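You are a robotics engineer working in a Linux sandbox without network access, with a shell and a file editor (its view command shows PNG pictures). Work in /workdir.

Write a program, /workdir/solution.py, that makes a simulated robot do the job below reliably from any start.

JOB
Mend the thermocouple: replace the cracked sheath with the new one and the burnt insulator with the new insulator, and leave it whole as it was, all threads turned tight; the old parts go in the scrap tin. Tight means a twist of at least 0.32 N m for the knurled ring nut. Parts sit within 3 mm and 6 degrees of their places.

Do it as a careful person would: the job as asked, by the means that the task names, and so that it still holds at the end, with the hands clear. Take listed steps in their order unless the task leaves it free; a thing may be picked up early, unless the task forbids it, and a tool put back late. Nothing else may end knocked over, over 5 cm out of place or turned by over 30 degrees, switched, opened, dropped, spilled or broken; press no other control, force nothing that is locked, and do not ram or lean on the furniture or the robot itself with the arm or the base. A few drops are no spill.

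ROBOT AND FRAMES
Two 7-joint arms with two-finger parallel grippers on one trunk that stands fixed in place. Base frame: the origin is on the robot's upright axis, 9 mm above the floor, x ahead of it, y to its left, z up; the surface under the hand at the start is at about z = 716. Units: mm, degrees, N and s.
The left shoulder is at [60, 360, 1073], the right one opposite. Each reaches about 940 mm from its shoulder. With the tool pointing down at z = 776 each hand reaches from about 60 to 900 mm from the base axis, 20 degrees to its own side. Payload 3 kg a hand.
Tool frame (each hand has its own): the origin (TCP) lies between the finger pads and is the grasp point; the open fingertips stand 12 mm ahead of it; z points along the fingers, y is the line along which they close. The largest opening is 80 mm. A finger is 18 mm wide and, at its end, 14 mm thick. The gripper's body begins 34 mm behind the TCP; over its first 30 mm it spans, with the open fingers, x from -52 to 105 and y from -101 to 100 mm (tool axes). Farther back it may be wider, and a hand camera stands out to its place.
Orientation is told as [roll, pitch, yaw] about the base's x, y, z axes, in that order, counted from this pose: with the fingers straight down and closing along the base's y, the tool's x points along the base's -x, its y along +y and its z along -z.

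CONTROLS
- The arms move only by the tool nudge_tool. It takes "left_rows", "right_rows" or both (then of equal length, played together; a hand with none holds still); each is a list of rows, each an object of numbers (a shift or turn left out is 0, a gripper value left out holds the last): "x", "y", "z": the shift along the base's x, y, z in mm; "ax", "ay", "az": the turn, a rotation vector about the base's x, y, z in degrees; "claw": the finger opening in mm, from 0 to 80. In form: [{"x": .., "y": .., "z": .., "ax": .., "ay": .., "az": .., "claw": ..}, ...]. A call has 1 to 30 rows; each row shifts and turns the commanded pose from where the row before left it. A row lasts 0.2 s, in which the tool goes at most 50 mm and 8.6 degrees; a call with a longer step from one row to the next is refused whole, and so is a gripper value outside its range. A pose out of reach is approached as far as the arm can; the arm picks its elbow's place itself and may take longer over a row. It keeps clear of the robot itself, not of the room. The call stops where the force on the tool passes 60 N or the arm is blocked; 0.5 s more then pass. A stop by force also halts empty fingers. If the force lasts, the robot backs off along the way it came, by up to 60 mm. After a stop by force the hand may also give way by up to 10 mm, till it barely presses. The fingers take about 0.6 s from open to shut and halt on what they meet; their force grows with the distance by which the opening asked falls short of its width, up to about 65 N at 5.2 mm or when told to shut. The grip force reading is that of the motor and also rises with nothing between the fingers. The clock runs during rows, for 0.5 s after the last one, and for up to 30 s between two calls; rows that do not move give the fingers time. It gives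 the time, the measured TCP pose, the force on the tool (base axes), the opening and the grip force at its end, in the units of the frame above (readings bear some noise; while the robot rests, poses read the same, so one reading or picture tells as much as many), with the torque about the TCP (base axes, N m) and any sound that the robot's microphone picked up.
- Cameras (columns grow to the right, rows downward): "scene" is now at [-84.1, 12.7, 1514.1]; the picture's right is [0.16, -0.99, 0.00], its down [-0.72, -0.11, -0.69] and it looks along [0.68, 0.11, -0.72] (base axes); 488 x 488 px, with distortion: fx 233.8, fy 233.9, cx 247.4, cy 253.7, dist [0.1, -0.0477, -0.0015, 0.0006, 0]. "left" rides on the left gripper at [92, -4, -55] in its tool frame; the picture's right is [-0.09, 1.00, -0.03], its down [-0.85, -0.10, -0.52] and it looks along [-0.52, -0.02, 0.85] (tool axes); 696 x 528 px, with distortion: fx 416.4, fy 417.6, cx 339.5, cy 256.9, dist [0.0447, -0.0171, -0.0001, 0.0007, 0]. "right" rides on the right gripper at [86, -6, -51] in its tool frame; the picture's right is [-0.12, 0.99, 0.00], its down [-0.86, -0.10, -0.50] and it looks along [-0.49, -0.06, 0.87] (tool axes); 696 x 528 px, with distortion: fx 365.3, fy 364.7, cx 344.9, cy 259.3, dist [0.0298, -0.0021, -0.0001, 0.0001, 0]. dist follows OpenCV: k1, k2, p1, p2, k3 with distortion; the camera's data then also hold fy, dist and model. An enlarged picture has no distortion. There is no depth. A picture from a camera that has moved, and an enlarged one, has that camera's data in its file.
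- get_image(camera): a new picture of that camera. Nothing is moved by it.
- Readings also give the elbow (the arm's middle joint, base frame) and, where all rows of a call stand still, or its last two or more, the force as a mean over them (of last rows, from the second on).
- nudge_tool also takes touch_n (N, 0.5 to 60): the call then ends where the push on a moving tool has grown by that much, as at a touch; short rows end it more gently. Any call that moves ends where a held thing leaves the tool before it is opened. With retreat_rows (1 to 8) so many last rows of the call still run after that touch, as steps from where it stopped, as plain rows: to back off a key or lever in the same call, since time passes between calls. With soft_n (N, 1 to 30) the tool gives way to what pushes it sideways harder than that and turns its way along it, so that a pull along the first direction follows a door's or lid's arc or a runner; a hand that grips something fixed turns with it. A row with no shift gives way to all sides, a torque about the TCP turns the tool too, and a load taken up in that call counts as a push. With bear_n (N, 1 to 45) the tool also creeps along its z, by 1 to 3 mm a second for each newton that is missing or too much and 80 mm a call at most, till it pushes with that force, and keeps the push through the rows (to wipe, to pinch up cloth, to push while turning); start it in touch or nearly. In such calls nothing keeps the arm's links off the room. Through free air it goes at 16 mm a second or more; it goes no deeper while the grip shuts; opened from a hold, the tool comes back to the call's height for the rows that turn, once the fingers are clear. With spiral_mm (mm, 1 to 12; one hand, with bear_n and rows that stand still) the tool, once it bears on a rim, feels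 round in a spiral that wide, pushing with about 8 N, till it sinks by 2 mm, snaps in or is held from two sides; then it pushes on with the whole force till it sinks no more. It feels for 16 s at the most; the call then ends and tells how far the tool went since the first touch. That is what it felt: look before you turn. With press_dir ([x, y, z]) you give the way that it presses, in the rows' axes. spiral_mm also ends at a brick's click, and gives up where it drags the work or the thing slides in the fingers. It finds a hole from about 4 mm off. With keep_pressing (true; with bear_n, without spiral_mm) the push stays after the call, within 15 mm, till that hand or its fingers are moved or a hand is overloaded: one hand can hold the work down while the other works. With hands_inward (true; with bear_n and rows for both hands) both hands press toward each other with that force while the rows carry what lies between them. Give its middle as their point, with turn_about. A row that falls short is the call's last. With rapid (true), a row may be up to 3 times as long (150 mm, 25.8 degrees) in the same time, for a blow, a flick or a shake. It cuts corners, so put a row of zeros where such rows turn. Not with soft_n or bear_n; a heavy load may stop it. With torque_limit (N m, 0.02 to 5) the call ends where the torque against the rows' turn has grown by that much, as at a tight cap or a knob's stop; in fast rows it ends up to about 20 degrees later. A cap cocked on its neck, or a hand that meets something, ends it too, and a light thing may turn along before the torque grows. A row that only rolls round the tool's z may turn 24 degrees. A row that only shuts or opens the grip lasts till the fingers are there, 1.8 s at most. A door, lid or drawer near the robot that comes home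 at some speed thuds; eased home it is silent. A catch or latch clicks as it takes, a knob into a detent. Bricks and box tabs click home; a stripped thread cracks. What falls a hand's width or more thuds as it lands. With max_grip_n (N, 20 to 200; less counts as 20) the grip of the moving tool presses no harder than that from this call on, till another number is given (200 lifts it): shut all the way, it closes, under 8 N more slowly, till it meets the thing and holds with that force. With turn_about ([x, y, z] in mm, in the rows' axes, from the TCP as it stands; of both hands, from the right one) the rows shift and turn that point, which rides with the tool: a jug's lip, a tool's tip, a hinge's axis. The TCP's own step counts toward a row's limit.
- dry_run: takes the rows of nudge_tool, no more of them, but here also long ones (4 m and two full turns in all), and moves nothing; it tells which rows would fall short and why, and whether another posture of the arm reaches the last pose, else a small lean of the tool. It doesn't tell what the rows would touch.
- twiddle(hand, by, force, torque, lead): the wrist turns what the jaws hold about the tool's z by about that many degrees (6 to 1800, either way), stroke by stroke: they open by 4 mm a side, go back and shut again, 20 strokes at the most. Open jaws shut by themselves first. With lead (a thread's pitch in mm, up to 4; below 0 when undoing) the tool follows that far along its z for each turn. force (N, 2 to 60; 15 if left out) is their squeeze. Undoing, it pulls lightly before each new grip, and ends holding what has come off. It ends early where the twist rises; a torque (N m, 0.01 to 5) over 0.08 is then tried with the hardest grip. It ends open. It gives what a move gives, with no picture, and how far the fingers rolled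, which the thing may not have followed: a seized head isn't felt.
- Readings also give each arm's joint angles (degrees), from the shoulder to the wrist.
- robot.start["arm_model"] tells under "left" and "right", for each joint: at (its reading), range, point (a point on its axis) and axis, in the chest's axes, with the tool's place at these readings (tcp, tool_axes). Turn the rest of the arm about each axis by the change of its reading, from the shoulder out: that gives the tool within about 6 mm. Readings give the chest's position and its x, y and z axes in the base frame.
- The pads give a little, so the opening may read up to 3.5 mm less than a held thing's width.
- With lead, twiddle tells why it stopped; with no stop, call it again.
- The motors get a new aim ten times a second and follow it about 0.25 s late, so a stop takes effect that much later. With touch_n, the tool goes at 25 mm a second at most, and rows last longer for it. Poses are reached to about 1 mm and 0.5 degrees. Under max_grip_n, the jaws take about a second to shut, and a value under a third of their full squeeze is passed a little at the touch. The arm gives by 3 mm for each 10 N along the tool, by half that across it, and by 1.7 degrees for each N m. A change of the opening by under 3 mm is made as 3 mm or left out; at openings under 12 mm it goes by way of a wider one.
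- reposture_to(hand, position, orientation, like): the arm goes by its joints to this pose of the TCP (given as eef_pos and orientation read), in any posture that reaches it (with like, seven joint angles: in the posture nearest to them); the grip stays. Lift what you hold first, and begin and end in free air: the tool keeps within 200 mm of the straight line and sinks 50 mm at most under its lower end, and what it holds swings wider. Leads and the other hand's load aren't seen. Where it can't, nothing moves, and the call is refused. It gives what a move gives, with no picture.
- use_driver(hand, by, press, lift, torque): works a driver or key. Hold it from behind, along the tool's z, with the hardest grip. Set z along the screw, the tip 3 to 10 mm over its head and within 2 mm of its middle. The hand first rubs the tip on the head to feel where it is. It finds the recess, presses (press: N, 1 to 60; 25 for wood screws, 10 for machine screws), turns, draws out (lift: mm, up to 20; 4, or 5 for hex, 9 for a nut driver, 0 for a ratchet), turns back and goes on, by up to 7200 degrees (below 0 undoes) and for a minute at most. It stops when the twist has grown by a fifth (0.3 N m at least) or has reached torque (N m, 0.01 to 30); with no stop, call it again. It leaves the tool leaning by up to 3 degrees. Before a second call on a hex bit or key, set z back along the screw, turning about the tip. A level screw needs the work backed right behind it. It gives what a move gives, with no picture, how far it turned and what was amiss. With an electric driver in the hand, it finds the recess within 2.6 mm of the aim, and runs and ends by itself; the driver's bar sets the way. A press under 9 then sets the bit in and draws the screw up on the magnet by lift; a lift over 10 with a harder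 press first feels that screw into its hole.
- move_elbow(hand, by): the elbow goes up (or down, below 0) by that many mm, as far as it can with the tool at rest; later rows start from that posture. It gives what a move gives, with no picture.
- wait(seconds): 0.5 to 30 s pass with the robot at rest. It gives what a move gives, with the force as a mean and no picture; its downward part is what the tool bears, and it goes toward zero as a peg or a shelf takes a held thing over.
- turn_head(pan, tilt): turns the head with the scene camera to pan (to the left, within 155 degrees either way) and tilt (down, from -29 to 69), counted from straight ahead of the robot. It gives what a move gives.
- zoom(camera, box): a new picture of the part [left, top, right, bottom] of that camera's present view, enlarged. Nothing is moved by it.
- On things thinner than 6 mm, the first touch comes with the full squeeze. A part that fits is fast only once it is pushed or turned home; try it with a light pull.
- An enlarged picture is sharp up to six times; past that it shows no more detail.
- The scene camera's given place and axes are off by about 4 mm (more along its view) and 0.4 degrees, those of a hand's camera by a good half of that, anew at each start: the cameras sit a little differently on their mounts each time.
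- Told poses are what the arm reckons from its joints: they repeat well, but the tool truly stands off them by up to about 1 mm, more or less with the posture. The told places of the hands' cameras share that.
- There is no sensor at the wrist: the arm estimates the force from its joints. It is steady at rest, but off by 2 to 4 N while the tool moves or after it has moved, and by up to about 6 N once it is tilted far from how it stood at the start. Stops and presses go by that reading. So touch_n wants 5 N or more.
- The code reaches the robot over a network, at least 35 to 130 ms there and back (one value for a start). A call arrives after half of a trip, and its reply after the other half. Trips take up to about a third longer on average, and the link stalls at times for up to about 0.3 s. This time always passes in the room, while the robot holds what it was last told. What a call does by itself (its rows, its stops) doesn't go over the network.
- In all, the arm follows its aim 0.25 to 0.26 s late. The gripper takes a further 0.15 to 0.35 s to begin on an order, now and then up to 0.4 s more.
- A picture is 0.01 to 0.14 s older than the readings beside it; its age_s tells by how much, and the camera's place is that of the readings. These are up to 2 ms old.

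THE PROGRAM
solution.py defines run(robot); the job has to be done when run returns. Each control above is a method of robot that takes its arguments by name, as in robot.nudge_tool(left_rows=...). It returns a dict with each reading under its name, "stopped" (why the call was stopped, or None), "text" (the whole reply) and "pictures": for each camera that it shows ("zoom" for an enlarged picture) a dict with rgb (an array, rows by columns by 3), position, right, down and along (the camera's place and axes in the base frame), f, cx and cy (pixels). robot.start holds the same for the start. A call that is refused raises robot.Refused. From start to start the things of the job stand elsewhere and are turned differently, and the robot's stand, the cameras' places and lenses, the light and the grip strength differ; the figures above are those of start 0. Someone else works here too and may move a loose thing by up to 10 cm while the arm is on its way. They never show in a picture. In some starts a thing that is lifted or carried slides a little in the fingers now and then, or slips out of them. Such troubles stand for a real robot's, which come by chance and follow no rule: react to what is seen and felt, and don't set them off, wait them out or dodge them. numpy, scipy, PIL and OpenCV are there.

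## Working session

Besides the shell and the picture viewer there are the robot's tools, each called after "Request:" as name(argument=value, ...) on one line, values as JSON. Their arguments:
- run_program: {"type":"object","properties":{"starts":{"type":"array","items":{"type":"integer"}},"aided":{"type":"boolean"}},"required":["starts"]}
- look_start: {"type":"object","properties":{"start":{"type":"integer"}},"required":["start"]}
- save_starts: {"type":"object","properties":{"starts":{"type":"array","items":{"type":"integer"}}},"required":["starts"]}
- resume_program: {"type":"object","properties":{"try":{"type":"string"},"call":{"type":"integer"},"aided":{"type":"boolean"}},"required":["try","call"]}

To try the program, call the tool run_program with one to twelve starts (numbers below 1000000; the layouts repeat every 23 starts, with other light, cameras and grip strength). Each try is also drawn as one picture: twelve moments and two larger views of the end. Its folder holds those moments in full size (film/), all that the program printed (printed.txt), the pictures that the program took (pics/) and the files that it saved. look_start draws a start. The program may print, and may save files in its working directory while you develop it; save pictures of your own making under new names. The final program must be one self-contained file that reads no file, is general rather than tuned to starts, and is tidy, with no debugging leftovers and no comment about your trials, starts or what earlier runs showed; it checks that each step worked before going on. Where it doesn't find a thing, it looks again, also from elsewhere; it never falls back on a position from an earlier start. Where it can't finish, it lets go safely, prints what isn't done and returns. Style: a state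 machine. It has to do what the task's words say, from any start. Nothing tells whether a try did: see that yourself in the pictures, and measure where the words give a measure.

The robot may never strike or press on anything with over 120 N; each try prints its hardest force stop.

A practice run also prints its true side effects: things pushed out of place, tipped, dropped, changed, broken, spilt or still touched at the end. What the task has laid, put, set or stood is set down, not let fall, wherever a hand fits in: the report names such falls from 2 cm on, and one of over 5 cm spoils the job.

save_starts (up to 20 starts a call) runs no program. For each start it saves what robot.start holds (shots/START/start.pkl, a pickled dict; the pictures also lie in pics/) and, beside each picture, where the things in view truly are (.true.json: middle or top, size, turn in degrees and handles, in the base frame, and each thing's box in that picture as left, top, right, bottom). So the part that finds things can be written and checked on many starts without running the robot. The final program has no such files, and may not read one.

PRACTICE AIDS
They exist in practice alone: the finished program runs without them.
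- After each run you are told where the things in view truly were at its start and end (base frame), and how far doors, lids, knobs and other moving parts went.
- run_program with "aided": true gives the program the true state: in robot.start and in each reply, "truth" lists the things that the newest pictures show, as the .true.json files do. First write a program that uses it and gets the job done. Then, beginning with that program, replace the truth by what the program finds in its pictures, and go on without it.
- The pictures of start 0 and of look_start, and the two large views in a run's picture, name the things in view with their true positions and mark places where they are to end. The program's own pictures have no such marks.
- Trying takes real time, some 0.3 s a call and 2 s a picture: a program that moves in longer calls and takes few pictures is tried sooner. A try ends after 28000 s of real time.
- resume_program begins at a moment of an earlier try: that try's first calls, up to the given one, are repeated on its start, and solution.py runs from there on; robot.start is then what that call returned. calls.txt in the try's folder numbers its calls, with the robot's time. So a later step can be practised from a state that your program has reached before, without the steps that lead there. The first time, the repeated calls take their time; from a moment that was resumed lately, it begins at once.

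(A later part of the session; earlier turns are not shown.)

```bash
cd /workdir && cat src/5_survey.py; cat off.py; cat lg sb py par
```

```text
# ----------------------------------------------------------------------------- survey

CELL = 2.0  # the bench is charted from above in cells of this size, x as columns and y as rows
CHART_CORNER = np.array([300.0, -760.0])
CHART_SIZE = (480, 860)
CHART = np.stack(np.meshgrid(*map(np.arange, CHART_SIZE)), axis=-1) * CELL + CHART_CORNER
FLAT = np.eye(3)[:2]
ON_BENCH = freedom(3 * FLAT, [3 * UP])
LEAFLET_WIDTH = 440.0


def cells(points):
    return (points[..., :2] - CHART_CORNER) / CELL


def smooth(chart, mm):
    return cv2.GaussianBlur(chart.astype(np.float32), (0, 0), mm / CELL)


def peaks(chart, count, apart):
    """The places of a chart's highest values."""
    chart = chart.copy()
    for _ in range(count):
        _, top, _, cell = cv2.minMaxLoc(chart)
        if top <= 0:
            return
        yield CHART_CORNER + CELL * np.array(cell)
        cv2.circle(chart, cell, int(apart / CELL), 0, -1)


def from_above(view, image, z):
    """An image of the view's, laid out on the chart as if all that it shows were at height z."""
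    lens = np.array([[view.f, 0, view.centre[0]], [0, view.f, view.centre[1]], [0, 0, 1]])
    plane = np.column_stack([[CELL, 0, 0], [0, CELL, 0], at_height(CHART_CORNER, z) - view.place()])
    return cv2.warpPerspective(image, lens @ view.axes().T @ plane, CHART_SIZE,
                               flags=cv2.INTER_LINEAR | cv2.WARP_INVERSE_MAP)


def ramp(value, low, high):
    return np.clip((value - low) / (high - low), 0, 1)


def blue(tint):
    return tint[..., 2] - tint[..., 0]


def yellow(tint):
    return tint[..., 0] - 0.7 * tint[..., 2]


def white(tint):
    return ramp(np.minimum(tint[..., 2], tint[..., 0] + 0.2), 0.15, 0.4)


def black(tint):
    return ramp(-tint.min(axis=-1), 0.12, 0.35)


def brown(tint):
    return ramp(-blue(tint), 0.04, 0.16)


def brass(tint):
    return ramp(-blue(tint), 0.25, 0.5)


class Survey:
    """Finds things in wide views. A tint is a tone less that of the bench's wood."""

    def __init__(self, views, floor):
        self.views, self.floor = views, floor
        self.woods = {view: self._wood(view) for view in views}

    def _wood(self, view):
        middle = (np.abs(CHART - [730, 100]) < [150, 500]).all(axis=2)
        shown = middle & (from_above(view, view.open, self.floor) > 0)
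        if not shown.any():
            return np.median(view.tone, axis=(0, 1))
        return np.median(from_above(view, view.tone, self.floor)[shown], axis=0)

    def chart(self, height, cue=np.asarray, tints=None):
        """A cue of the tint at a height over the bench, as the mean of the views."""
        total, weight = 0.0, 1e-3
        for view in self.views:
            tint = tints[view] if tints else view.tone - self.woods[view]
            shown = from_above(view, view.open.astype(np.float32), self.floor + height)
            value = from_above(view, cue(tint).astype(np.float32), self.floor + height)
            total, weight = total + np.atleast_3d(value) * shown[..., None], weight + shown
        return np.squeeze(total / weight[..., None])

    def showing(self, point, screens=()):
        """The three nearest views that show a point past the bodies that may screen it."""
        views = [view for view in self.views if view.sees(view.project(point))
                 and not any(body.hides(point, view) for body in screens)]
        return sorted(views, key=lambda view: np.linalg.norm(view.place() - point))[:3]

    def thermocouple(self):
        best = None, 0.3
        for spot in peaks(smooth(self.chart(5, blue), 14), 3, 120):
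            body = standing(WHOLE, at_height(spot, self.floor), 1.04)
            views = self.showing(body.middle)
            if len(views) > 1:
                body, _ = search(body, views, np.diag([45, 66, 30]), 3)
                body = fit(body, views, freedom(4 * np.eye(3), growths=[0.04 * np.ones(3)]), 3)
                best = max(best, (body, match(body, views)), key=lambda found: found[1])
        return best[0]

    def leaflet(self):
        """The two ends of the foot of the leaflet, a large white sheet at the back."""
        sheet = (self.chart(0, lambda tint: white(tint - 0.12)) > 0.45) & (CHART[..., 0] > 650)
        sheet = cv2.morphologyEx(sheet.astype(np.uint8), cv2.MORPH_CLOSE, np.ones((15, 1)))
        _, labels, stats, _ = cv2.connectedComponentsWithStats(sheet)
        if len(stats) < 2 or stats[1:, cv2.CC_STAT_AREA].max() * CELL ** 2 < 8000:
            return None
        sheet = labels == 1 + stats[1:, cv2.CC_STAT_AREA].argmax()
        rows = np.flatnonzero(sheet.any(axis=1))[::2]
        front = CHART[rows, sheet[rows].argmax(axis=1)]
        apart = front[:, None] - front
        in_line = np.abs(np.moveaxis(apart @ level(np.arange(-45.0, 46))[:, :2].T, 2, 0)) < 3.5
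        in_line &= np.linalg.norm(apart, axis=2) < LEAFLET_WIDTH / 2
        line = front[in_line.reshape(-1, len(front))[in_line.sum(axis=2).argmax()]]
        slope, base = np.polyfit(line[:, 1], line[:, 0], 1)
        ends = np.array([[base + slope * y - 12, y, self.floor] for y in line[[0, -1], 1]])
        unseen = max(LEAFLET_WIDTH - np.linalg.norm(ends[1] - ends[0]), 10)
        return ends + np.outer([-unseen, unseen], unit(ends[1] - ends[0]))

    def blocks(self, shape, size, spread, spots):
        """The two likeliest boxes near the spots, whose size is known within a share."""
        shares = np.arange(1 - spread, 1 + spread + 1e-6, 0.0125)
        widths, lengths = np.outer(2 * shape.half[:2] * size[:2], shares)
        grain = edge_grain(smooth(self.chart(shape.height * size[2]), 1.6), 2.5)
        found = sorted((rectangle(grain, spot, 44, widths, lengths) for spot in spots),
                       key=lambda entry: -entry[0])
        return [standing([shape], at_height(middle, self.floor),
                         np.append(spans / (2 * shape.half[:2]), size[2]), heading)
                for score, middle, heading, spans in found[:2] if score > 0.4]

    def clearest(self, bodies, least):
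        """The body that the views show best, if they show one well enough."""
        scores = [match(body, self.showing(body.middle)) for body in bodies]
        return bodies[np.argmax(scores)] if max(scores, default=0) > least else None

    def plate(self, head):
        ways = [standing([PLATE], head.foot, head.size, heading) for heading in range(-90, 90, 3)]
        views = self.showing(head.foot)
        return max(ways, key=lambda way: matches(way, views, np.zeros((1, 3)), 1.5)[0])

    def board(self, scale, top, known):
        """The peg board, somewhere on the bench's top, or where it is known to have been."""
        wooden = smooth(top * self.chart(13, lambda tint: ramp(yellow(tint), 0, 0.15)), 30)
        ways = self.blocks(BOARD, scale * np.ones(3), 0.025, peaks(wooden, 5, 110))
        board = self.clearest([fit(replace(way, shapes=(BOARD,), size=scale * np.ones(3)),
                                   self.showing(way.middle), ON_BENCH, 3)
                               for way in (*ways, known) if way], 0.25)
        if not board:
            return None
        ways = [replace(board, shapes=PEGS, axes=turn(a * UP) @ board.axes) for a in (0, 180)]
        pegs = max(ways, key=lambda way: search(way, self.showing(board.middle), 3 * FLAT, 1)[1])
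        return replace(pegs, shapes=(BOARD, *PEGS))

    def tin(self, top, known):
        """The tin, somewhere on the bench's top, or where it is known to have been."""
        steely = smooth(top * self.chart(20, lambda tint: ramp(blue(tint), 0.1, 0.25)), 30)
        spots = [*peaks(steely - smooth(steely, 70), 5, 110), *peaks(smooth(steely, 40), 3, 150)]
        ways = [fit(known, self.showing(known.middle), ON_BENCH, 4)] if known else []
        for tin in self.blocks(TIN, np.ones(3), 0.15, spots):
            views = self.showing(tin.middle)
            tin, _ = max((search(replace(tin, size=np.array([*size, 1])), views, 22 * FLAT, 2)
                          for size in itertools.product((0.91, 0.97, 1.03), repeat=2)),
                         key=lambda found: found[1])
            ways.append(fit(tin, views, np.vstack([ON_BENCH, freedom(growths=np.eye(3) / 25)]), 3))
        return self.clearest(ways, 0.35)

    def bench_top(self, middle):
        """Charts the top round its middle. Its front edge is the foremost long step in tint."""
        tint, sideways = self.chart(0), np.arange(-400.0, 401, 10)
        headings, depths = np.arange(-25.0, 25.1, 0.5), np.arange(150.0, 400, 2)
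        steps = []
        for heading in headings:
            lines = middle - depths[:, None, None] * level(heading) \
                + sideways[:, None] * level(heading + 90)
            before, behind = (pick(tint, cells(lines + d * level(heading))) for d in (-5, 5))
            step = (before - behind) * before.any(axis=2, keepdims=True)
            steps.append(np.linalg.norm(np.clip(step, -0.15, 0.15).mean(axis=1), axis=1))
        heading, depth = np.unravel_index(np.argmax(steps), np.shape(steps))
        ahead, aside = ((CHART - middle[:2]) @ level(headings[heading] + a)[:2] for a in (0, 90))
        return (ahead > 6 - depths[depth]) & (ahead < 320) & (np.abs(aside) < 590)

    def parts(self, shape, scale, cue, ground, screens):
        """Poses that a loose part may have, the likeliest first. Ground: where it may rest."""
        cues = {view: cue(view.contrast()) for view in self.views}
        charts = [self.chart(height, tints=cues) for height in (8, 20, 34)]
        stands_out = np.max([smooth(chart, 5) - smooth(chart, 16) for chart in charts], axis=0)
        found = []
        for spot in peaks((stands_out - 0.1) * np.isfinite(ground), 10, 25):
            spot = at_height(spot, pick(ground, cells(spot)))
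            views = self.showing(spot + 10 * UP, screens)
            for body in locate(stances(shape, scale, spot), views, 16, ground) if views else ():
                views = self.showing(body.middle, screens)
                found.append((body, match(body, views) * colouring(body, views, cue)))
        return sorted(found, key=lambda entry: -entry[1])


def colouring(body, views, cue):
    """How much more of a cue the views show on a body than just round it."""
    shares = []
    for view in views:
        on = (body.silhouette(view) & view.open) > 0
        off = ((view.around(body, 8) & view.open) > 0) & ~on
        if on.any() and off.any():
            ground = np.median(view.tone[off], axis=0)
            shares.append(cue(view.tone[on] - ground).mean() - cue(view.tone[off] - ground).mean())
    return np.mean(shares or 0.0)


def shows(view, body, cue, least):
    """Whether a view shows a body's outline well enough, and its colour within it."""
    return match(body, [view]) > least and colouring(body, [view], cue) > 0.1


def stances(shape, scale, spot):
    """The ways that a part can rest at a spot: on its foot, on its head, or on its side."""
    upright = standing([shape], spot, scale)
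    ways = [upright] if shape is INSULATOR else [upright, resting(upright, 0, 180, spot)]
    return ways + [resting(upright, heading, ON_ITS_SIDE[shape], spot)
                   for heading in range(0, 180 if shape is INSULATOR else 360, 15)]


def resting(body, heading, tilt, spot):
    """An upright body tipped toward a heading, and laid with its middle over a spot."""
    body = replace(body, axes=turn(tilt * level(heading + 90)) @ body.axes)
    return body.shifted(spot - at_height(body.middle, body.skin()[:, 2].min()))


def at_rest(body):
    """A part as it settles when it is let go: on its foot, its side or its head."""
    tilt = min((0, ON_ITS_SIDE[body.shapes[0]], 180), key=lambda tilt: abs(tilt - body.tilt))
    spot = at_height(body.middle, body.skin()[:, 2].min())
    return resting(standing(body.shapes, spot, body.size), bearing(body.axes[:, 2]), tilt, spot)


def locate(ways, views, reach, ground):
    """Tries poses of a part, each shifted over the ground; the best three are fitted."""
    tried = []
    for body in ways:
        ahead = level(bearing(body.axes[:, 2]))
        lengthwise = reach + 0.4 * body.height * abs(body.axes[:, 2] @ ahead)
        tried.append(search(body, views, [lengthwise * ahead, reach * np.cross(UP, ahead)],
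                            1.2 + lengthwise / 35))
    tried.sort(key=lambda entry: -entry[1])
    changes = freedom(np.diag([3, 3, 1]), [6 * UP])
    return [fit(settled(body, views, ground), views, changes, 3) for body, _ in tried[:3]]


def settled(body, views, ground):
    """The body moved along the line of sight until it rests on the ground."""
    sight = np.mean([unit(view.place() - body.middle) for view in views], axis=0)
    lowest = body.skin()[:, 2].min()
    for rise in np.arange(18.0, -18, -0.5):
        shift = sight * rise / sight[2]
        if -0.3 < pick(ground, cells(body.middle + shift)) - (lowest + rise) < 0.3:
            return search(body.shifted(shift), views, 4 * FLAT, 1)[0] if rise else body
    return body


def rectangle(grain, spot, reach, widths, lengths):
    """The clearest rectangle near a spot on the chart: score, middle, heading and sides."""
    corner = np.round(cells(spot)) - 90
    grain = cv2.warpAffine(grain, np.column_stack([np.eye(2), -corner]), (181, 181))
    ticks = np.arange(-reach, reach + 1, CELL) / CELL
    middles = 90 + np.stack(np.meshgrid(ticks, ticks), axis=-1).reshape(-1, 2).astype(np.float32)
    lines, best = {}, (0.0, None, None, None)
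    for heading in range(-90, 90, 3):
        stroke = np.zeros((65, 65), np.float32)
        ends = 32 + np.outer([-0.4, 0.4], min(widths) / CELL * level(heading + 90)[:2])
        cv2.line(stroke, *map(tuple, np.round(ends).astype(int)), 1.0)
        lines[heading] = cv2.filter2D(agreement(grain, level(heading)[:2].astype(np.float32)),
                                      -1, stroke / stroke.sum())

    def opposite_sides(heading, spans):
        out = np.outer(spans, level(heading)[:2] / (2 * CELL)).astype(np.float32)[:, None]
        line = lines[(heading + 90) % 180 - 90]
        both = np.abs(pick(line, middles + out) * pick(line, middles - out))
        return both.max(axis=0), spans[both.argmax(axis=0)]

    for heading in lines:
        scores, spans = zip(opposite_sides(heading, widths), opposite_sides(heading + 90, lengths))
        scores = np.prod(scores, axis=0) ** 0.25
        if scores.max() > best[0]:
            k = scores.argmax()
            best = scores[k], CHART_CORNER + CELL * (corner + middles[k]), heading, np.array(spans)[:, k]
    return best


def calibrate(head, views):
    """Finds the thermocouple and the cameras' slips that bring close views of it into accord."""
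    cameras = list(dict.fromkeys(view.camera for view in views))
    expected = [1e3, 1e3, 1e3, 0.05] + [1.6, 1.6, 2.0, 0.22, 0.22, 0.22] * len(cameras)
    rows, values = [np.diag(1 / np.array(expected))], [np.zeros(len(expected))]
    for view in views:
        seen, _ = search(head, [view], 10 * view.axes().T[:2], 1.0)
        seen = fit(seen, [view], freedom(5 * np.eye(3), 0.3 * FLAT))
        if match(seen, [view]) < 0.4:
            continue
        sight, first = seen.middle - view.place(), 4 + 6 * cameras.index(view.camera)
        row = np.zeros((3, len(expected)))
        row[:, :3], row[:, 3] = np.eye(3), -sight
        row[:, first:first + 6] = np.hstack([-view.tool, np.radians(np.cross(sight, view.tool.T).T)])
        weight = 2 * np.eye(3) - 1.3 * np.outer(unit(sight), unit(sight))
        rows.append(weight @ row)
        values.append(weight @ (seen.middle - head.middle))
    if len(rows) < 4:
        raise Setback("the thermocouple is not clear in the close views")
    found = np.linalg.lstsq(np.vstack(rows), np.hstack(values), rcond=None)[0]
    for camera, slip in zip(cameras, found[4:].reshape(-1, 6)):
        camera.slip = camera.slip + slip
    grown = replace(head, size=head.size * (1 + found[3]))
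    return grown.shifted(head.middle + found[:3] - grown.middle)
"""Offline access to recorded tries."""
import pickle, glob, importlib, subprocess, sys, os, time
import numpy as np, cv2
src=''.join(open(f).read() for f in sorted(glob.glob('/workdir/src/*.py')))
open('/tmp/sol_off_%d.py'%os.getpid(),'w').write(src)
exec(compile(src,'/tmp/sol_off_%d.py'%os.getpid(),'exec'))
np.set_printoptions(precision=2,suppress=True,linewidth=200)
def records(d,decode=True):
    f=open(d+'/rec.pkl','rb')
    while True:
        try: n,k,r=pickle.load(f)
        except EOFError: return
        if isinstance(r,dict) and decode:
            for p in r.get('pictures',{}).values(): p['rgb']=cv2.imdecode(p['rgb'],1)[...,::-1]
        yield n,k,r
class Fake: pass
def load(d):
    """hands, views (with .truth, .call), truth"""
    H=None; V=[]; T={}; call=-1
    for n,k,r in records(d):
        if not isinstance(r,dict): continue
        call+=1
        if H is None:
            R=Fake(); R.start=r; H={s:Hand(R,s) for s in SIDES}
        for t in r.get('truth') or []:
            if 'centre' in t: T[t['name']]=t
        for s in SIDES:
            if s+'_eef_pos' in r: H[s].reply=r
        if n in('get_image','zoom') and k['camera']!='scene':
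            v=View(r['pictures']['zoom' if n=='zoom' else k['camera']],H[k['camera']].camera); v.truth=dict(T); v.call=call; v.kind=n; V.append(v)
    return H,V,T
def ds(i): return load('/workdir/runs/%s_start%d'%('014' if i<12 else '015',i))
def mont(ims,cols,out='v/t.jpg',sc=1,labels=None,flip=True):
    o=[]
    for k,im in enumerate(ims):
        if im.ndim==2: im=np.dstack([im]*3)
        im=np.ascontiguousarray(im[::-1,::-1,::-1] if flip else im[...,::-1])
        if sc!=1: im=cv2.resize(im,None,fx=sc,fy=sc,interpolation=cv2.INTER_AREA)
        if labels: cv2.putText(im,str(labels[k]),(3,14),0,0.5,(0,255,255),1)
        o.append(im)
    H=max(i.shape[0] for i in o);W=max(i.shape[1] for i in o);rows=(len(o)+cols-1)//cols
    m=np.zeros((rows*H,cols*W,3),np.uint8)
    for k,i in enumerate(o): m[k//cols*H:k//cols*H+i.shape[0],k%cols*W:k%cols*W+i.shape[1]]=i
    cv2.imwrite(out,m)
def draw(v,bodies,k=1,gain=1.0,col=(255,0,0)):
    im=np.clip(v.rgb*gain,0,255).astype(np.uint8)
    im=(im*(0.6+0.4*v.open[...,None])).astype(np.uint8)
    if k!=1: im=cv2.resize(im,None,fx=k,fy=k,interpolation=cv2.INTER_CUBIC)
    for b in bodies:
        if b is None: continue
        px,ac=b.outline(v)
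        for p in px:
            if abs(p).max()<3000: cv2.circle(im,tuple(int(x) for x in np.round(((p+.5)*k-.5)*16)),14,col,-1,cv2.LINE_AA,4)
    return im
def crop(v,bodies,at,half,size=380):
    p=v.project(at); h=half*v.pixels_per_mm(at); k=size/(2*h)
    im=draw(v,bodies,k); return cv2.getRectSubPix(im,(size,size),tuple(float(x) for x in (p+.5)*k-.5))
def unpack(p):
    if not p: return None
    sh=[]
    for prof,at in p[0]:
        known=[s for s in (NUT,SHEATH,INSULATOR,HEAD,WIRE) if abs(s.radius-prof[:,0].max())<1 and abs(np.ptp(s.profile[:,1])-np.ptp(prof[:,1]))<2][0]
        up=prof[:,1].min()-known.profile[:,1].min()
        sh.append(known if abs(up)<2 else raised(known,up))
    return Body(tuple(sh),*p[1:])
def sights(pat,name=None):
    """entries of sights.pkl with .view (last view of the call), bodies unpacked"""
    for d in sorted(glob.glob('/workdir/runs/'+pat)):
        if not os.path.exists(d+'/sights.pkl'): continue
        f=open(d+'/sights.pkl','rb'); E=[]
        while True:
            try: e=pickle.load(f)
            except EOFError: break
            if name in(None,e['name']): E.append(e)
        H=None;c=-1;T={}
        for n,k,r in records(d,False):
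            if not isinstance(r,dict): continue
            c+=1
            if H is None:
                for cam,p in r['pictures'].items(): p['rgb']=cv2.imdecode(p['rgb'],1)
                R=Fake(); R.start=r; H={s:Hand(R,s) for s in SIDES}
            for s in SIDES:
                if s+'_eef_pos' in r: H[s].reply=r
            if n=='zoom':
                for e in E:
                    if e['call']==c:
                        p=dict(r['pictures']['zoom']); p['rgb']=cv2.imdecode(p['rgb'],1)[...,::-1]
                        h=H[e['side']]; h.camera.slip=e['slip']; o=Fake(); o.__dict__.update(e); o.view=View(p,h.camera); o.truth=r.get('truth') or []; o.run=d.split('/')[-1].replace('_start','/')
                        for q in('before','after','head','part0','part1'): setattr(o,q,unpack(e[q]))
                        for q in('before','after'):
                            if getattr(o,q): setattr(o,q,getattr(o,q).carried(AT_ORIGIN,h.pose()))
                        yield o
def true_at(o,p,within=30):
    t=[np.array(t['centre']) for t in o.truth if 'centre' in t]
    t=min(t,key=lambda x:np.linalg.norm(x-p),default=p+1e3)
    return t if np.linalg.norm(t-p)<within else p*np.nan
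def plans(run):
    """(call, planner, goals) for each recorded next_leg"""
    d='/workdir/runs/'+run; f=open(d+'/sights.pkl','rb'); R=Fake(); R.start=next(records(d))[2]
    U=lambda p,extra=(): p and Body((globals()[p[0]],*extra),*p[1:])
    while True:
        try: e=pickle.load(f)
        except EOFError: return
        if e['name']!='plan': continue
        b=Bench(U(e['things'][0]),np.unpackbits(e['top']).reshape(CHART.shape[:2])>0,None); b.backdrop=cv2.imdecode(e['backdrop'],0)*2.
        b.plate,b.board,b.tin=U(e['things'][1]),U(e['things'][2],PEGS),U(e['things'][3])
        b.parts=[Part(n,globals()[s],white,Where[w],U(p),seat) for n,s,w,p,seat in e['parts']]
        H=[Hand(R,s) for s in SIDES]
        for h,(r,pk,slip) in zip(H,e['hands']): h.reply,h.is_parked,h.camera.slip=r,pk,slip; h.aim=h.pose()
        yield e['at'],Planner(b,H,b.parts[e['part']]),[U(g) for g in e['goals']]
#!/bin/bash
# lg run first last [width] : log lines between two call numbers
awk -v a=$2 -v b=$3 '{if(match($0,/#[0-9]+/)) n=substr($0,RSTART+1,RLENGTH-1)+0; if(n>=a&&n<=b) print}' runs/$1/log.txt | sed 's/  */ /g; s/\. / /g; s/\.\]/]/g; s/\[ /[/g; s/ m\[\]//; s/ -> None//; s/'"'"'//g; s/ tilt 0.0@0//g; s/ [0-9.]*s$//' | cut -c1-${4:-190}
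#!/bin/bash
# sb run-prefix : setbacks with call numbers
for d in runs/$1*; do echo "--- $d"; awk '{if(match($0,/#[0-9]+/)) n=substr($0,RSTART,RLENGTH); if($0~/Setback|END|Traceback|REFUSED|Error/) print n,$0}' $d/log.txt | sed 's/Setback while //' | cut -c1-170; done
#!/bin/bash
PYTHONPATH=$PYTHONPATH:/workdir exec python "$@"
#!/bin/bash
export OMP_NUM_THREADS=1; ./py $1 0 > /tmp/o0 & ./py $1 1 >/tmp/o1; wait; sort -n -s /tmp/o0 /tmp/o1
```

```bash
cd /workdir && cat src/4_shapes.py
```

```text
# ----------------------------------------------------------------------------- shapes

class Turned:
    """A turned shape. Its profile is a list of (radius, height), from the foot up the outside;
    its bore, if it has one, is listed likewise."""

    def __init__(self, profile, at=(0.0, 0.0), bore=()):
        self.profile, self.bore = np.array(profile, float), np.reshape(bore, (-1, 2))
        self.at = at_height(at, 0)
        self.radius, self.height = self.profile.max(axis=0)
        self.normals = unit(np.diff(self.profile, axis=0)[:, ::-1] * [1, -1])
        self.rings = np.vstack([np.linspace(a, b, int(np.linalg.norm(b - a) / 4) + 2)
                                for a, b in zip(self.profile, self.profile[1:])])
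        self.hoops = self.at + np.array([r * level(np.arange(0.0, 360, 15)) + h * UP
                                         for r, h in self.rings])

    def edges(self, eye):
        """Points and directions along the rims and the flanks that face an eye."""
        eye = eye - self.at
        out, toward = np.hypot(*eye[:2]) + 1e-6, bearing(eye)
        points, directions = [], []
        for k, (r, h) in enumerate(self.profile):
            angles = np.linspace(0, 360, int(10 * np.sqrt(r)), endpoint=False)
            rim = r * level(angles) + h * UP
            sight = unit(eye - rim)
            sight = np.column_stack([(sight * level(angles)).sum(axis=1), sight[:, 2]])
            faces = (sight @ self.normals[max(k - 1, 0):k + 1].T > 0.1).any(axis=1)
            points.append(rim[faces])
            directions.append(level(angles + 90)[faces])
        for r, h in self.bore:
            angles = np.linspace(0, 360, int(10 * np.sqrt(r)), endpoint=False)
            points.append(r * level(angles) + h * UP)
            directions.append(level(angles + 90))
        for (r0, h0), (r1, h1), (across, up) in zip(self.profile, self.profile[1:], self.normals):
            cosine = (r0 - up / across * (eye[2] - h0)) / out if across > 0.1 else 1.0
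            count = int(np.hypot(r1 - r0, h1 - h0) / 2.5) if abs(cosine) < 1 else 0
            for sign in (1, -1) if count else ():
                side = level(toward + sign * np.degrees(np.arccos(cosine)))
                for part, piece in zip((points, directions),
                                       stitches(r0 * side + h0 * UP, r1 * side + h1 * UP, count)):
                    part.append(piece)
        return np.vstack(points) + self.at, np.vstack(directions)

    def hides(self, points, eye):
        """Which points it hides from an eye."""
        points, sight = points - self.at, eye - points

        def misses(rings):
            share = (rings[:, 1] - points[:, 2:]) / (sight[:, 2:] + 1e-9)
            passes = points[:, None, :2] + share[..., None] * sight[:, None, :2]
            return (np.linalg.norm(passes, axis=2) - rings[:, 0]) * (share > 1e-4)

        hidden = (misses(self.rings) < -0.1).any(axis=1)
        in_bore = np.linalg.norm(points[:, :2], axis=1) < self.bore[:, 0].max(initial=-1) + 0.05
        return hidden & (~in_bore | (misses(self.bore) > 0.05).any(axis=1))

    def skin(self):
        return self.hoops.reshape(-1, 3)

    def pieces(self):
        """The shape cut into thin slices, each as the points of its two rims."""
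        return np.concatenate([self.hoops[:-1], self.hoops[1:]], axis=1)


class Block:
    """A box that stands on the ground. With a wall's thickness, it is an open, rounded tin."""

    def __init__(self, width, length, height, wall=0.0):
        self.half, self.height, self.wall = np.array([width, length, 0]) / 2, height, wall
        self.radius = float(np.linalg.norm(self.half))

    def edges(self, eye):
        lines = []
        for heading in (0, 90, 180, 270):
            out, along = level(heading), level(heading + 90)
            middle, reach = out * self.half, abs(along @ self.half) - 4 * self.wall
            offsets = [self.height * UP]
            if (eye - middle) @ out > 0:
                offsets.append(0 * UP)
            if self.wall:
                offsets.append(self.height * UP - self.wall * out)
            lines += [stitches(*middle + offset + np.outer([-reach, reach], along), int(reach / 3))
                      for offset in offsets]
        return tuple(np.vstack(part) for part in zip(*lines))

    def hides(self, points, eye):
        return np.zeros(len(points), bool)

    def skin(self):
        return box_surface(-self.half, self.half + self.height * UP, 999)


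def stitches(start, end, count):
    """Points spread along a line, and the line's direction at each."""
    points = start + np.outer((np.arange(count) + 0.5) / count, end - start)
    return points, np.tile(unit(end - start), (count, 1))


@dataclass(frozen=True, eq=False)
class Body:
    """Shapes at a place: the middle of their foot, their axes, and their size along each."""
    shapes: tuple
    foot: np.ndarray
    axes: np.ndarray
    size: np.ndarray

    @property
    def height(self):
        return max(shape.height for shape in self.shapes) * self.size[2]

    @property
    def radius(self):
        return self.shapes[0].radius * self.size[0]

    @property
    def middle(self):
        return self.foot + self.axes[:, 2] * self.height / 2

    @property
    def tilt(self):
        return float(np.degrees(np.arccos(np.clip(self.axes[2, 2], -1, 1))))

    def world(self, points):
        return self.foot + (points * self.size) @ self.axes.T

    def local(self, points):
        return (points - self.foot) @ self.axes / self.size

    def hides(self, point, view):
        return any(shape.hides(self.local(point[None]), self.local(view.place()))[0]
                   for shape in self.shapes)

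    def silhouette(self, view):
        """A mask of where the body is in a view."""
        def filled(points):
            pixels = np.round(view.project(self.world(points))).astype(np.int32)
            return cv2.fillConvexPoly(np.zeros_like(view.open), cv2.convexHull(pixels), 1)

        ring = level(np.arange(0.0, 360, 15))
        hole = [filled(r * ring + h * UP) for r, h in self.shapes[0].bore] or [0]
        solid = np.any([filled(shape.skin()) for shape in self.shapes], axis=0)
        return (solid & ~np.all(hole, axis=0)).astype(np.uint8)

    def skin(self):
        return self.world(np.vstack([shape.skin() for shape in self.shapes]))

    def edges(self, view):
        """The edges that a view shows, as points and directions in the body's own axes."""
        eye = self.local(view.place())
        points, directions = map(np.vstack, zip(*(shape.edges(eye) for shape in self.shapes)))
        seen = ~np.any([shape.hides(points, eye) for shape in self.shapes], axis=0)
        return points[seen], directions[seen]

    def outline(self, view, edges=None):
        """The edges' pixels, and the directions across them."""
        points, directions = edges or self.edges(view)
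        pixels = view.project(self.world(points))
        along = unit(view.project(self.world(points + 0.1 * directions)) - pixels)
        return pixels, along[:, ::-1] * [1, -1]

    def changed(self, change):
        """The body shifted (3 numbers), turned about its middle (3) and grown (3)."""
        spin = turn(change[3:6])
        foot = self.middle + change[:3] + spin @ (self.foot - self.middle)
        return Body(self.shapes, foot, spin @ self.axes, self.size * (1 + change[6:9]))

    def shifted(self, shift):
        return replace(self, foot=self.foot + shift)

    def carried(self, start, end):
        """Where the body is after a hand has carried it from one pose to another."""
        spin = end[1] @ start[1].T
        return replace(self, foot=end[0] + spin @ (self.foot - start[0]), axes=spin @ self.axes)


def standing(shapes, foot, scale, heading=0.0):
    return Body(tuple(shapes), np.array(foot, float), turn(heading * UP), scale * np.ones(3))


# The things at their nominal sizes; the true scale is measured on the thermocouple.
SEAT = 55.7  # the top of the threaded boss, where the sheath and the lowest insulator stand
NUT_HOME = 46.3  # the foot of the tight nut
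NUT = Turned([(17, 0), (20.4, 0), (21.6, 1), (21.6, 17.6), (20, 19.8), (13.5, 19.8)],
             bore=[(12.7, 15), (12.7, 19)])
SHEATH = Turned([(9.5, 0), (15.7, 0), (15.7, 5), (11.9, 5), (11.9, 87), (11, 88.2), (0, 88.2)])
INSULATOR = Turned([(4.2, 0), (6.7, 0), (7.55, 0.9), (7.55, 21.8), (6.7, 22.7), (4.2, 22.7)],
                   bore=[(3.2, 0.9), (3.2, 21.8)])
SHEATH_TIP = Turned([(11.9, 78), *SHEATH.profile[-3:]])
WIRE = Turned([(2.85, SEAT), (2.85, 128.5), (1, 133), (0, 133)])
HEAD = Turned([(30.2, 5), (30.2, 33.9), (20.7, 42.4), (16.5, 42.4), (16.5, SEAT), (0, SEAT)])
CLAMPS = Turned([(47, 0), (47, 29), (0, 29)])  # the room that the head's clamps and gland take
PLATE = Block(85, 132, 5)
BOARD = Block(123, 189, 13.5)
PEGS = (*(Turned([(7.5, 13.5), (6.5, 30), (0, 30)], (31, y)) for y in (-43, 43)),
        *(Turned([(3, 13.5), (3, 23.5), (0, 23.5)], (-34, y)) for y in (-70, -23, 23, 70)))
TIN = Block(123, 175, 33, wall=3.5)
TIN_FLOOR = 4.0
ON_ITS_SIDE = {NUT: 90, SHEATH: 92.5, INSULATOR: 90}  # a sheath lies on flange and tip
GRIPPED_RADIUS = {NUT: 21.6, SHEATH: 11.9, INSULATOR: 7.55}


def raised(shape, by):
    return Turned(shape.profile + [0, by], bore=shape.bore + [0, by])


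WHOLE = (HEAD, raised(NUT, NUT_HOME), raised(SHEATH, SEAT))


# ----------------------------------------------------------------------------- fitting

def freedom(shifts=(), turns=(), growths=()):
    """The changes that a fit may make, each as large as it is expected to be."""
    return np.array([np.pad(np.asarray(change, float), (3 * kind, 6 - 3 * kind))
                     for kind, changes in enumerate((shifts, turns, growths)) for change in changes])


def agreement(grain, across):
    """How well the picture's edges run the way that an outline does, from 0 to 1."""
    (a, b), (x, y) = np.moveaxis(grain, -1, 0), across.T
    clarity = np.sqrt(a * a + b * b) + 1e-6
    parallel = np.maximum(a * (x * x - y * y) + b * (2 * x * y), 0) / clarity
    return clarity * np.square(np.square(parallel))


def matches(body, views, shifts, blur):
    """How much of its outline the views show if the body is shifted so, from 0 to 1."""
    found, looked_for, whole = np.zeros(len(shifts)), 0.0, 1.0
    for view in views:
        pixels, across = body.outline(view)
        every = max(len(pixels) // 120, 1)
        pixels, across = pixels[::every], across[::every].astype(np.float32)
        moves = view.project(body.middle + shifts) - view.project(body.middle)
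        moves, back = np.unique(np.round(moves) @ [1, 1j], return_inverse=True)
        pixels = pixels + np.column_stack([moves.real, moves.imag])[:, None]
        grain = pick(view.grain(blur_step(blur * view.pixels_per_mm(body.middle))), pixels)
        found = found + agreement(grain, across).sum(axis=1)[back]
        looked_for = looked_for + view.sees(pixels).sum(axis=1)[back]
        whole = max(whole, len(across))
    return found / np.maximum(looked_for, 0.4 * whole)


def match(body, views):
    return float(matches(body, views, np.zeros((1, 3)), 0.35)[0])


def search(body, views, reaches, step):
    """Shifts the body, within so much along each given direction, to where it matches best."""
    reaches = np.array(reaches, float)
    counts = np.round(np.linalg.norm(reaches, axis=1) / step).astype(int)
    grid = np.stack(np.meshgrid(*[np.arange(-n, n + 1) / max(n, 1) for n in counts]), axis=-1)
    shifts = grid.reshape(-1, len(reaches)) @ reaches
    scores = matches(body, views, shifts, 0.5 * step)
    return body.shifted(shifts[scores.argmax()]), float(scores.max())


def nearest_edges(view, pixels, across, reach):
    """How far across the outline the picture's edges lie, and how clear they are."""
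    sigma = blur_step(max(reach / 4, 0.8))
    steps = np.linspace(-reach - 1, reach + 1, 25)
    tone = sample(view.blurred(sigma), pixels[:, None] + steps[:, None] * across[:, None])
    slope = np.linalg.norm(np.gradient(tone, steps, axis=1), axis=2) * sigma
    before, here, after = slope[:, :-2], slope[:, 1:-1], slope[:, 2:]
    clarity = np.where((here >= before) & (here > after), here ** 2 / (here ** 2 + 0.04 ** 2), 0)
    best = (clarity * here ** 0.25 * np.exp(-0.5 * (steps[1:-1] / reach) ** 2)).argmax(axis=1)
    before, here, after, clarity = (a[np.arange(len(best)), best]
                                    for a in (before, here, after, clarity))
    peak = 0.5 * (before - after) / np.minimum(before - 2 * here + after, -1e-9)
    return steps[best + 1] + np.clip(peak, -1, 1) * (steps[1] - steps[0]), clarity


def fit(body, views, changes, reach=2.0):
    """Draws the body's outline onto the edges in the views, by the changes allowed."""
    amounts, nudges = np.zeros(len(changes)), 0.01 * np.eye(len(changes))
    for width in np.geomspace(reach, 0.5, 6 if views else 0):
        now, slopes, misses, weights = body.changed(amounts @ changes), [], [], []
        nudged = [body.changed((amounts + nudge) @ changes) for nudge in nudges]
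        for view in views:
            edges, span = now.edges(view), max(width * view.pixels_per_mm(now.middle), 1.5)
            pixels, across = now.outline(view, edges)
            miss, clarity = nearest_edges(view, pixels, across, span)
            moves = np.array([view.project(other.world(edges[0])) for other in nudged]) - pixels
            slopes.append((moves * across).sum(axis=2).T / 0.01 / span)
            misses.append(miss / span)
            weights.append(clarity * view.sees(pixels))
        slopes, misses, weights = np.vstack(slopes), np.hstack(misses), np.hstack(weights)
        step = np.zeros(len(amounts))
        for _ in range(4):
            trust = 4 * weights / (1 + (3 * (misses - slopes @ step)) ** 2)
            step = np.linalg.solve(slopes.T * trust @ slopes + np.eye(len(amounts)),
                                   slopes.T * trust @ misses - amounts)
        amounts = amounts + step
    return body.changed(amounts @ changes)


def align(body, view, reach):
    """Fits a body across the line of sight only: one view tells little about its distance."""
    sight = unit(body.middle - view.place())
    sideways = unit(np.cross(view.axes()[:, 1], sight))
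    across = np.array([sideways, np.cross(sight, sideways)])
    return fit(search(body, [view], reach * across, 0.6)[0], [view], freedom(2 * across), 1)
```

```bash
cd /workdir && cat t_mc.py; ./lg 019_start15 225 300 200; cat dev/log.py
```

```text
from off import *
runs=['018_start3','018_start5','018_start6','017_start7','018_start8','018_start9','018_start10','018_start12','018_start19']
def why(p):
    b=p.part.body; free=reach=take=0
    for g in grips_for(p.part.shape):
        P=list(grip_poses(b,g))
        if not P: continue
        pads,tools,ends=map(np.array,zip(*P)); w=grip_width(b,g)
        ok=np.isfinite(p.relief.crowding(placed(hand_points(w,w+JAW_ROOM),pads,tools))); free+=ok.sum()
        for h in p.hands:
            if ok.any(): reach+=np.isfinite(h.chain.postures(pads[ok],tools[ok])[1]).sum()
            take+=np.isfinite(p.stance(h,(b,),g).cost)
    return ' Xh' if not free else ' Xr' if not reach else ' Xw' if not take else ' Xo'
if __name__=='__main__':
  for run in runs[int(sys.argv[1])::2]:
    done=set(); rng=np.random.default_rng(len(run)+int(run[-1]))
    for call,pl,goals in plans(run):
        nm=pl.part.name
        if nm not in('new insulator','new sheath') or nm in done: continue
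        done.add(nm); b=pl.bench; sh=pl.part.shape; g=b.ground(); row=[]; t=time.time(); own=pl.part.body
        grips=[x for x in grips_for(sh,15 if sh is SHEATH else 30) if -30<x.lean<(45 if sh is SHEATH else 65)]
        def test(body):
            pl.part.body=body; p=Planner(b,pl.hands,pl.part)
            if body is not own and (pick(b.heights(pl.part),cells(body.skin()))>b.floor+1).any(): return '  -'
            try: return '%3.0f'%p.next_leg(goals,grips).cost
            except Setback: return why(p)
        row+=[test(own),'|']
        for lying in (0,1):
            for a in (-90,-45,-20,0,20,45,90,180):
                spot=b.head.foot+(90 if a%90 or a in(90,-90) else 80)*level(a); spot[2]=b.floor
                body=standing([sh],spot,b.scale)
                if lying:
                    h=rng.uniform(0,360)
                    if sh is SHEATH: spot=spot+(8+30*abs(np.cos(np.radians(h-a))))*level(a)
                    body=resting(body,h,ON_ITS_SIDE[sh],spot)
                row.append(test(body))
            row.append('|')
        print(run[4:].ljust(8),b.head.foot[:2].round(),nm[4:7],*row,'%.0fs'%(time.time()-t),flush=True)
 #228 set_down(right) goal B([804.6 -210.1 746.2] tilt 92.5@-105) dz -5.1 m[0.56, 0.52, 0.52]
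== READ_STACK #228 t=438 cpu=27
== UNSTACK #232 t=452 cpu=28
 #232 next_leg((5 items), None, None) -> Leg(2.0 left (0, 6, (0, 0, 0)) S(1.9 [761 36 847] h-180/l0.0 q[25 57 -1 63 1 60 24]) -> S(0.1 [612 -54 743] h165/l0.0 q[37 52 -0 90 0 38 22]) True)
 #236 take(<sound insulator HELD>) gap 14.6 F[0.8 -0.1 1.4] T[0.07, 0.15, 0.07] err[-0.6 -0.3 0.9] q[20 57 8 63 -7 61 28] wrist 133
 #239 sight_load(left) in tool: top [-0.5 -0.7 -5 ] axis lean 0.2 y -0.1 m[0.53, 0.50, 0.50]
 #244 set_down(left) goal B([612 -54 725.8]) dz -0.4 m[0.53, 0.50, 0.50]
== SCRAP_INSULATOR #244 t=474 cpu=29
 #244 next_leg((B([758.1 -287.8 729.8])), None, None) -> RAISED
Setback while putting the burnt insulator into the tin: no hand has a way to move the burnt insulator
== RECOVER #244 t=474 cpu=39
== SCRAP_INSULATOR #263 t=521 cpu=44
 #263 next_leg((B([758.4 -288.5 729.8]), B([821.3 -244 729.8])), None, None) -> RAISED
Setback while putting the burnt insulator into the tin: no hand has a way to move the burnt insulator
== RECOVER #263 t=521 cpu=55
== SCRAP_INSULATOR #279 t=567 cpu=59
 #279 next_leg((B([758.5 -288.6 729.8]), B([821.3 -244 729.8])), None, None) -> RAISED
Setback while putting the burnt insulator into the tin: no hand has a way to move the burnt insulator
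== RECOVER #279 t=567 cpu=70
== SCRAP_INSULATOR #296 t=614 cpu=75
 #296 next_leg((B([758.5 -288.7 729.8]), B([821.4 -244 729.8])), None, None) -> RAISED
Setback while putting the burnt insulator into the tin: no hand has a way to move the burnt insulator
== RECOVER #296 t=614 cpu=87

import sys, os
np.set_printoptions(precision=1, suppress=True, linewidth=250)
def _fmt(x):
    if isinstance(x, Body): return 'B(%s tilt %.1f@%.0f)' % (x.foot, x.tilt, bearing(x.axes[:, 2]))
    if isinstance(x, Part): return '<%s %s>' % (x.name, x.where.name)
    if isinstance(x, Hand): return x.side
    if isinstance(x, Stance): return 'S(%.1f)' % x.cost if x.q is None else 'S(%.1f %s %s q%s)' % (x.cost, x.pad.round(), _fmt(x.tool), x.q.round())
    if isinstance(x, Leg): return 'Leg(%.1f %s %s %s -> %s %s)' % (x.cost, _fmt(x.hand), x.grip and (x.grip.lean, x.grip.depth, x.grip.offset), _fmt(x.take), _fmt(x.put), x.is_last)
    if isinstance(x, View): return 'view'
    if isinstance(x, np.ndarray) and x.shape == (3, 3):
        h = bearing(x[:, 1]) + 90; return 'h%.0f/l%.1f' % (wrap(h), np.degrees(np.arctan2(x[:, 2] @ level(h), -x[2, 2])))
    if isinstance(x, (tuple, list)): return '(%d items)' % len(x) if len(x) > 3 else '(' + ', '.join(map(_fmt, x)) + ')'
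    if isinstance(x, (float, np.floating)): return '%.2f' % x
    return str(x)[:90]
_M = []
def _instrument(robot, log):
    g = globals(); m0 = g['match']
    def m(b, v):
        r = m0(b, v); _M.append(r); return r
    g['match'] = m; c0 = g['colouring']
    def c(*a):
        r = c0(*a); _M.append(10 + r); return r
    g['colouring'] = c
    def wrapm(cls, name, extra=None):
        f = getattr(cls, name)
        def w(self, *a, **k):
            t = time.process_time(); n0 = len(_M); r = 'RAISED'
            try:
                r = f(self, *a, **k); return r
            finally:
                try: e = extra(self, *a) if extra else ''
                except Exception as ex: e = repr(ex)
                log('  #%d %s(%s) -> %s %s m%s %.1fs' % (robot.n, name, ', '.join(_fmt(x) for x in a if not isinstance(x, (Leg, Stance))), _fmt(r), e, ['%.2f' % x for x in _M[n0:][-4:]], time.process_time() - t))
        setattr(cls, name, w)
    def rel(self, hand, *a):
        b = hand.load_at(AT_ORIGIN); return 'in tool: top %s axis lean %.1f y %.1f' % (b.foot + b.height * b.axes[:, 2], np.degrees(np.arctan2(b.axes[0, 2], -b.axes[2, 2])), np.degrees(b.axes[1, 2]))
    def st(h): return 'gap %.1f F%s T%s err%s q%s' % (h.gap(), h.read('wrist_force'), h.read('ft_torque').round(2).tolist(), h.pose()[0] - h.aim[0], h.posture().round())
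    for n in ('next_leg', 'stroke'): wrapm(Planner, n)
    for n in ('sight_tip', 'sight_seat'): wrapm(Worker, n)
    wrapm(Hand, 'feel_round', lambda s: st(s) + ' ' + robot.spiral)
    wrapm(Worker, 'sight_loose', lambda s, h, p, *a: _fmt(p.body)); wrapm(Worker, 'sight_load', rel)
    wrapm(Worker, 'take', lambda s, p, l: st(l.hand) + ' wrist %.0f' % -Relief(s.bench).depths(l.hand.chain.wrist_skin(l.hand.posture()[None]))[..., 0].max()); wrapm(Worker, 'thread_on', lambda s, h, *a: st(h))
    wrapm(Worker, 'set_down', lambda s, h, t: 'goal %s dz %.1f' % (_fmt(t.body), h.aim[0][2] - 20 - t.pad[2]))
    for n in ('stroke', 'comes_off'): wrapm(Thread, n, lambda s, *a: '%s %s' % (s.foot, st(s.hand)))
_run = run
def run(robot):
    out = sys.stdout; sys.stdout = f = open('log.txt', 'w', buffering=1); robot = Rec(robot)
    _keep(robot, open('sights.pkl', 'wb')); _instrument(robot, print)
    for s in State:
        if hasattr(Job, s.name.lower()):
            def w(self, _f=getattr(Job, s.name.lower()), _s=s):
                print('== %s #%d t=%.0f cpu=%.0f' % (_s.name, robot.n, robot.t, time.process_time()))
                return _f(self)
            setattr(Job, s.name.lower(), w)
    job = Job(robot)
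    try: job.run()
    except Exception: traceback.print_exc(file=f)
    print('END', job.state.name, {k.name: v for k, v in job.setbacks.items()}, 'cpu %.0f' % time.process_time())
    print(job.state.name, sum(job.setbacks.values()), file=out)
```

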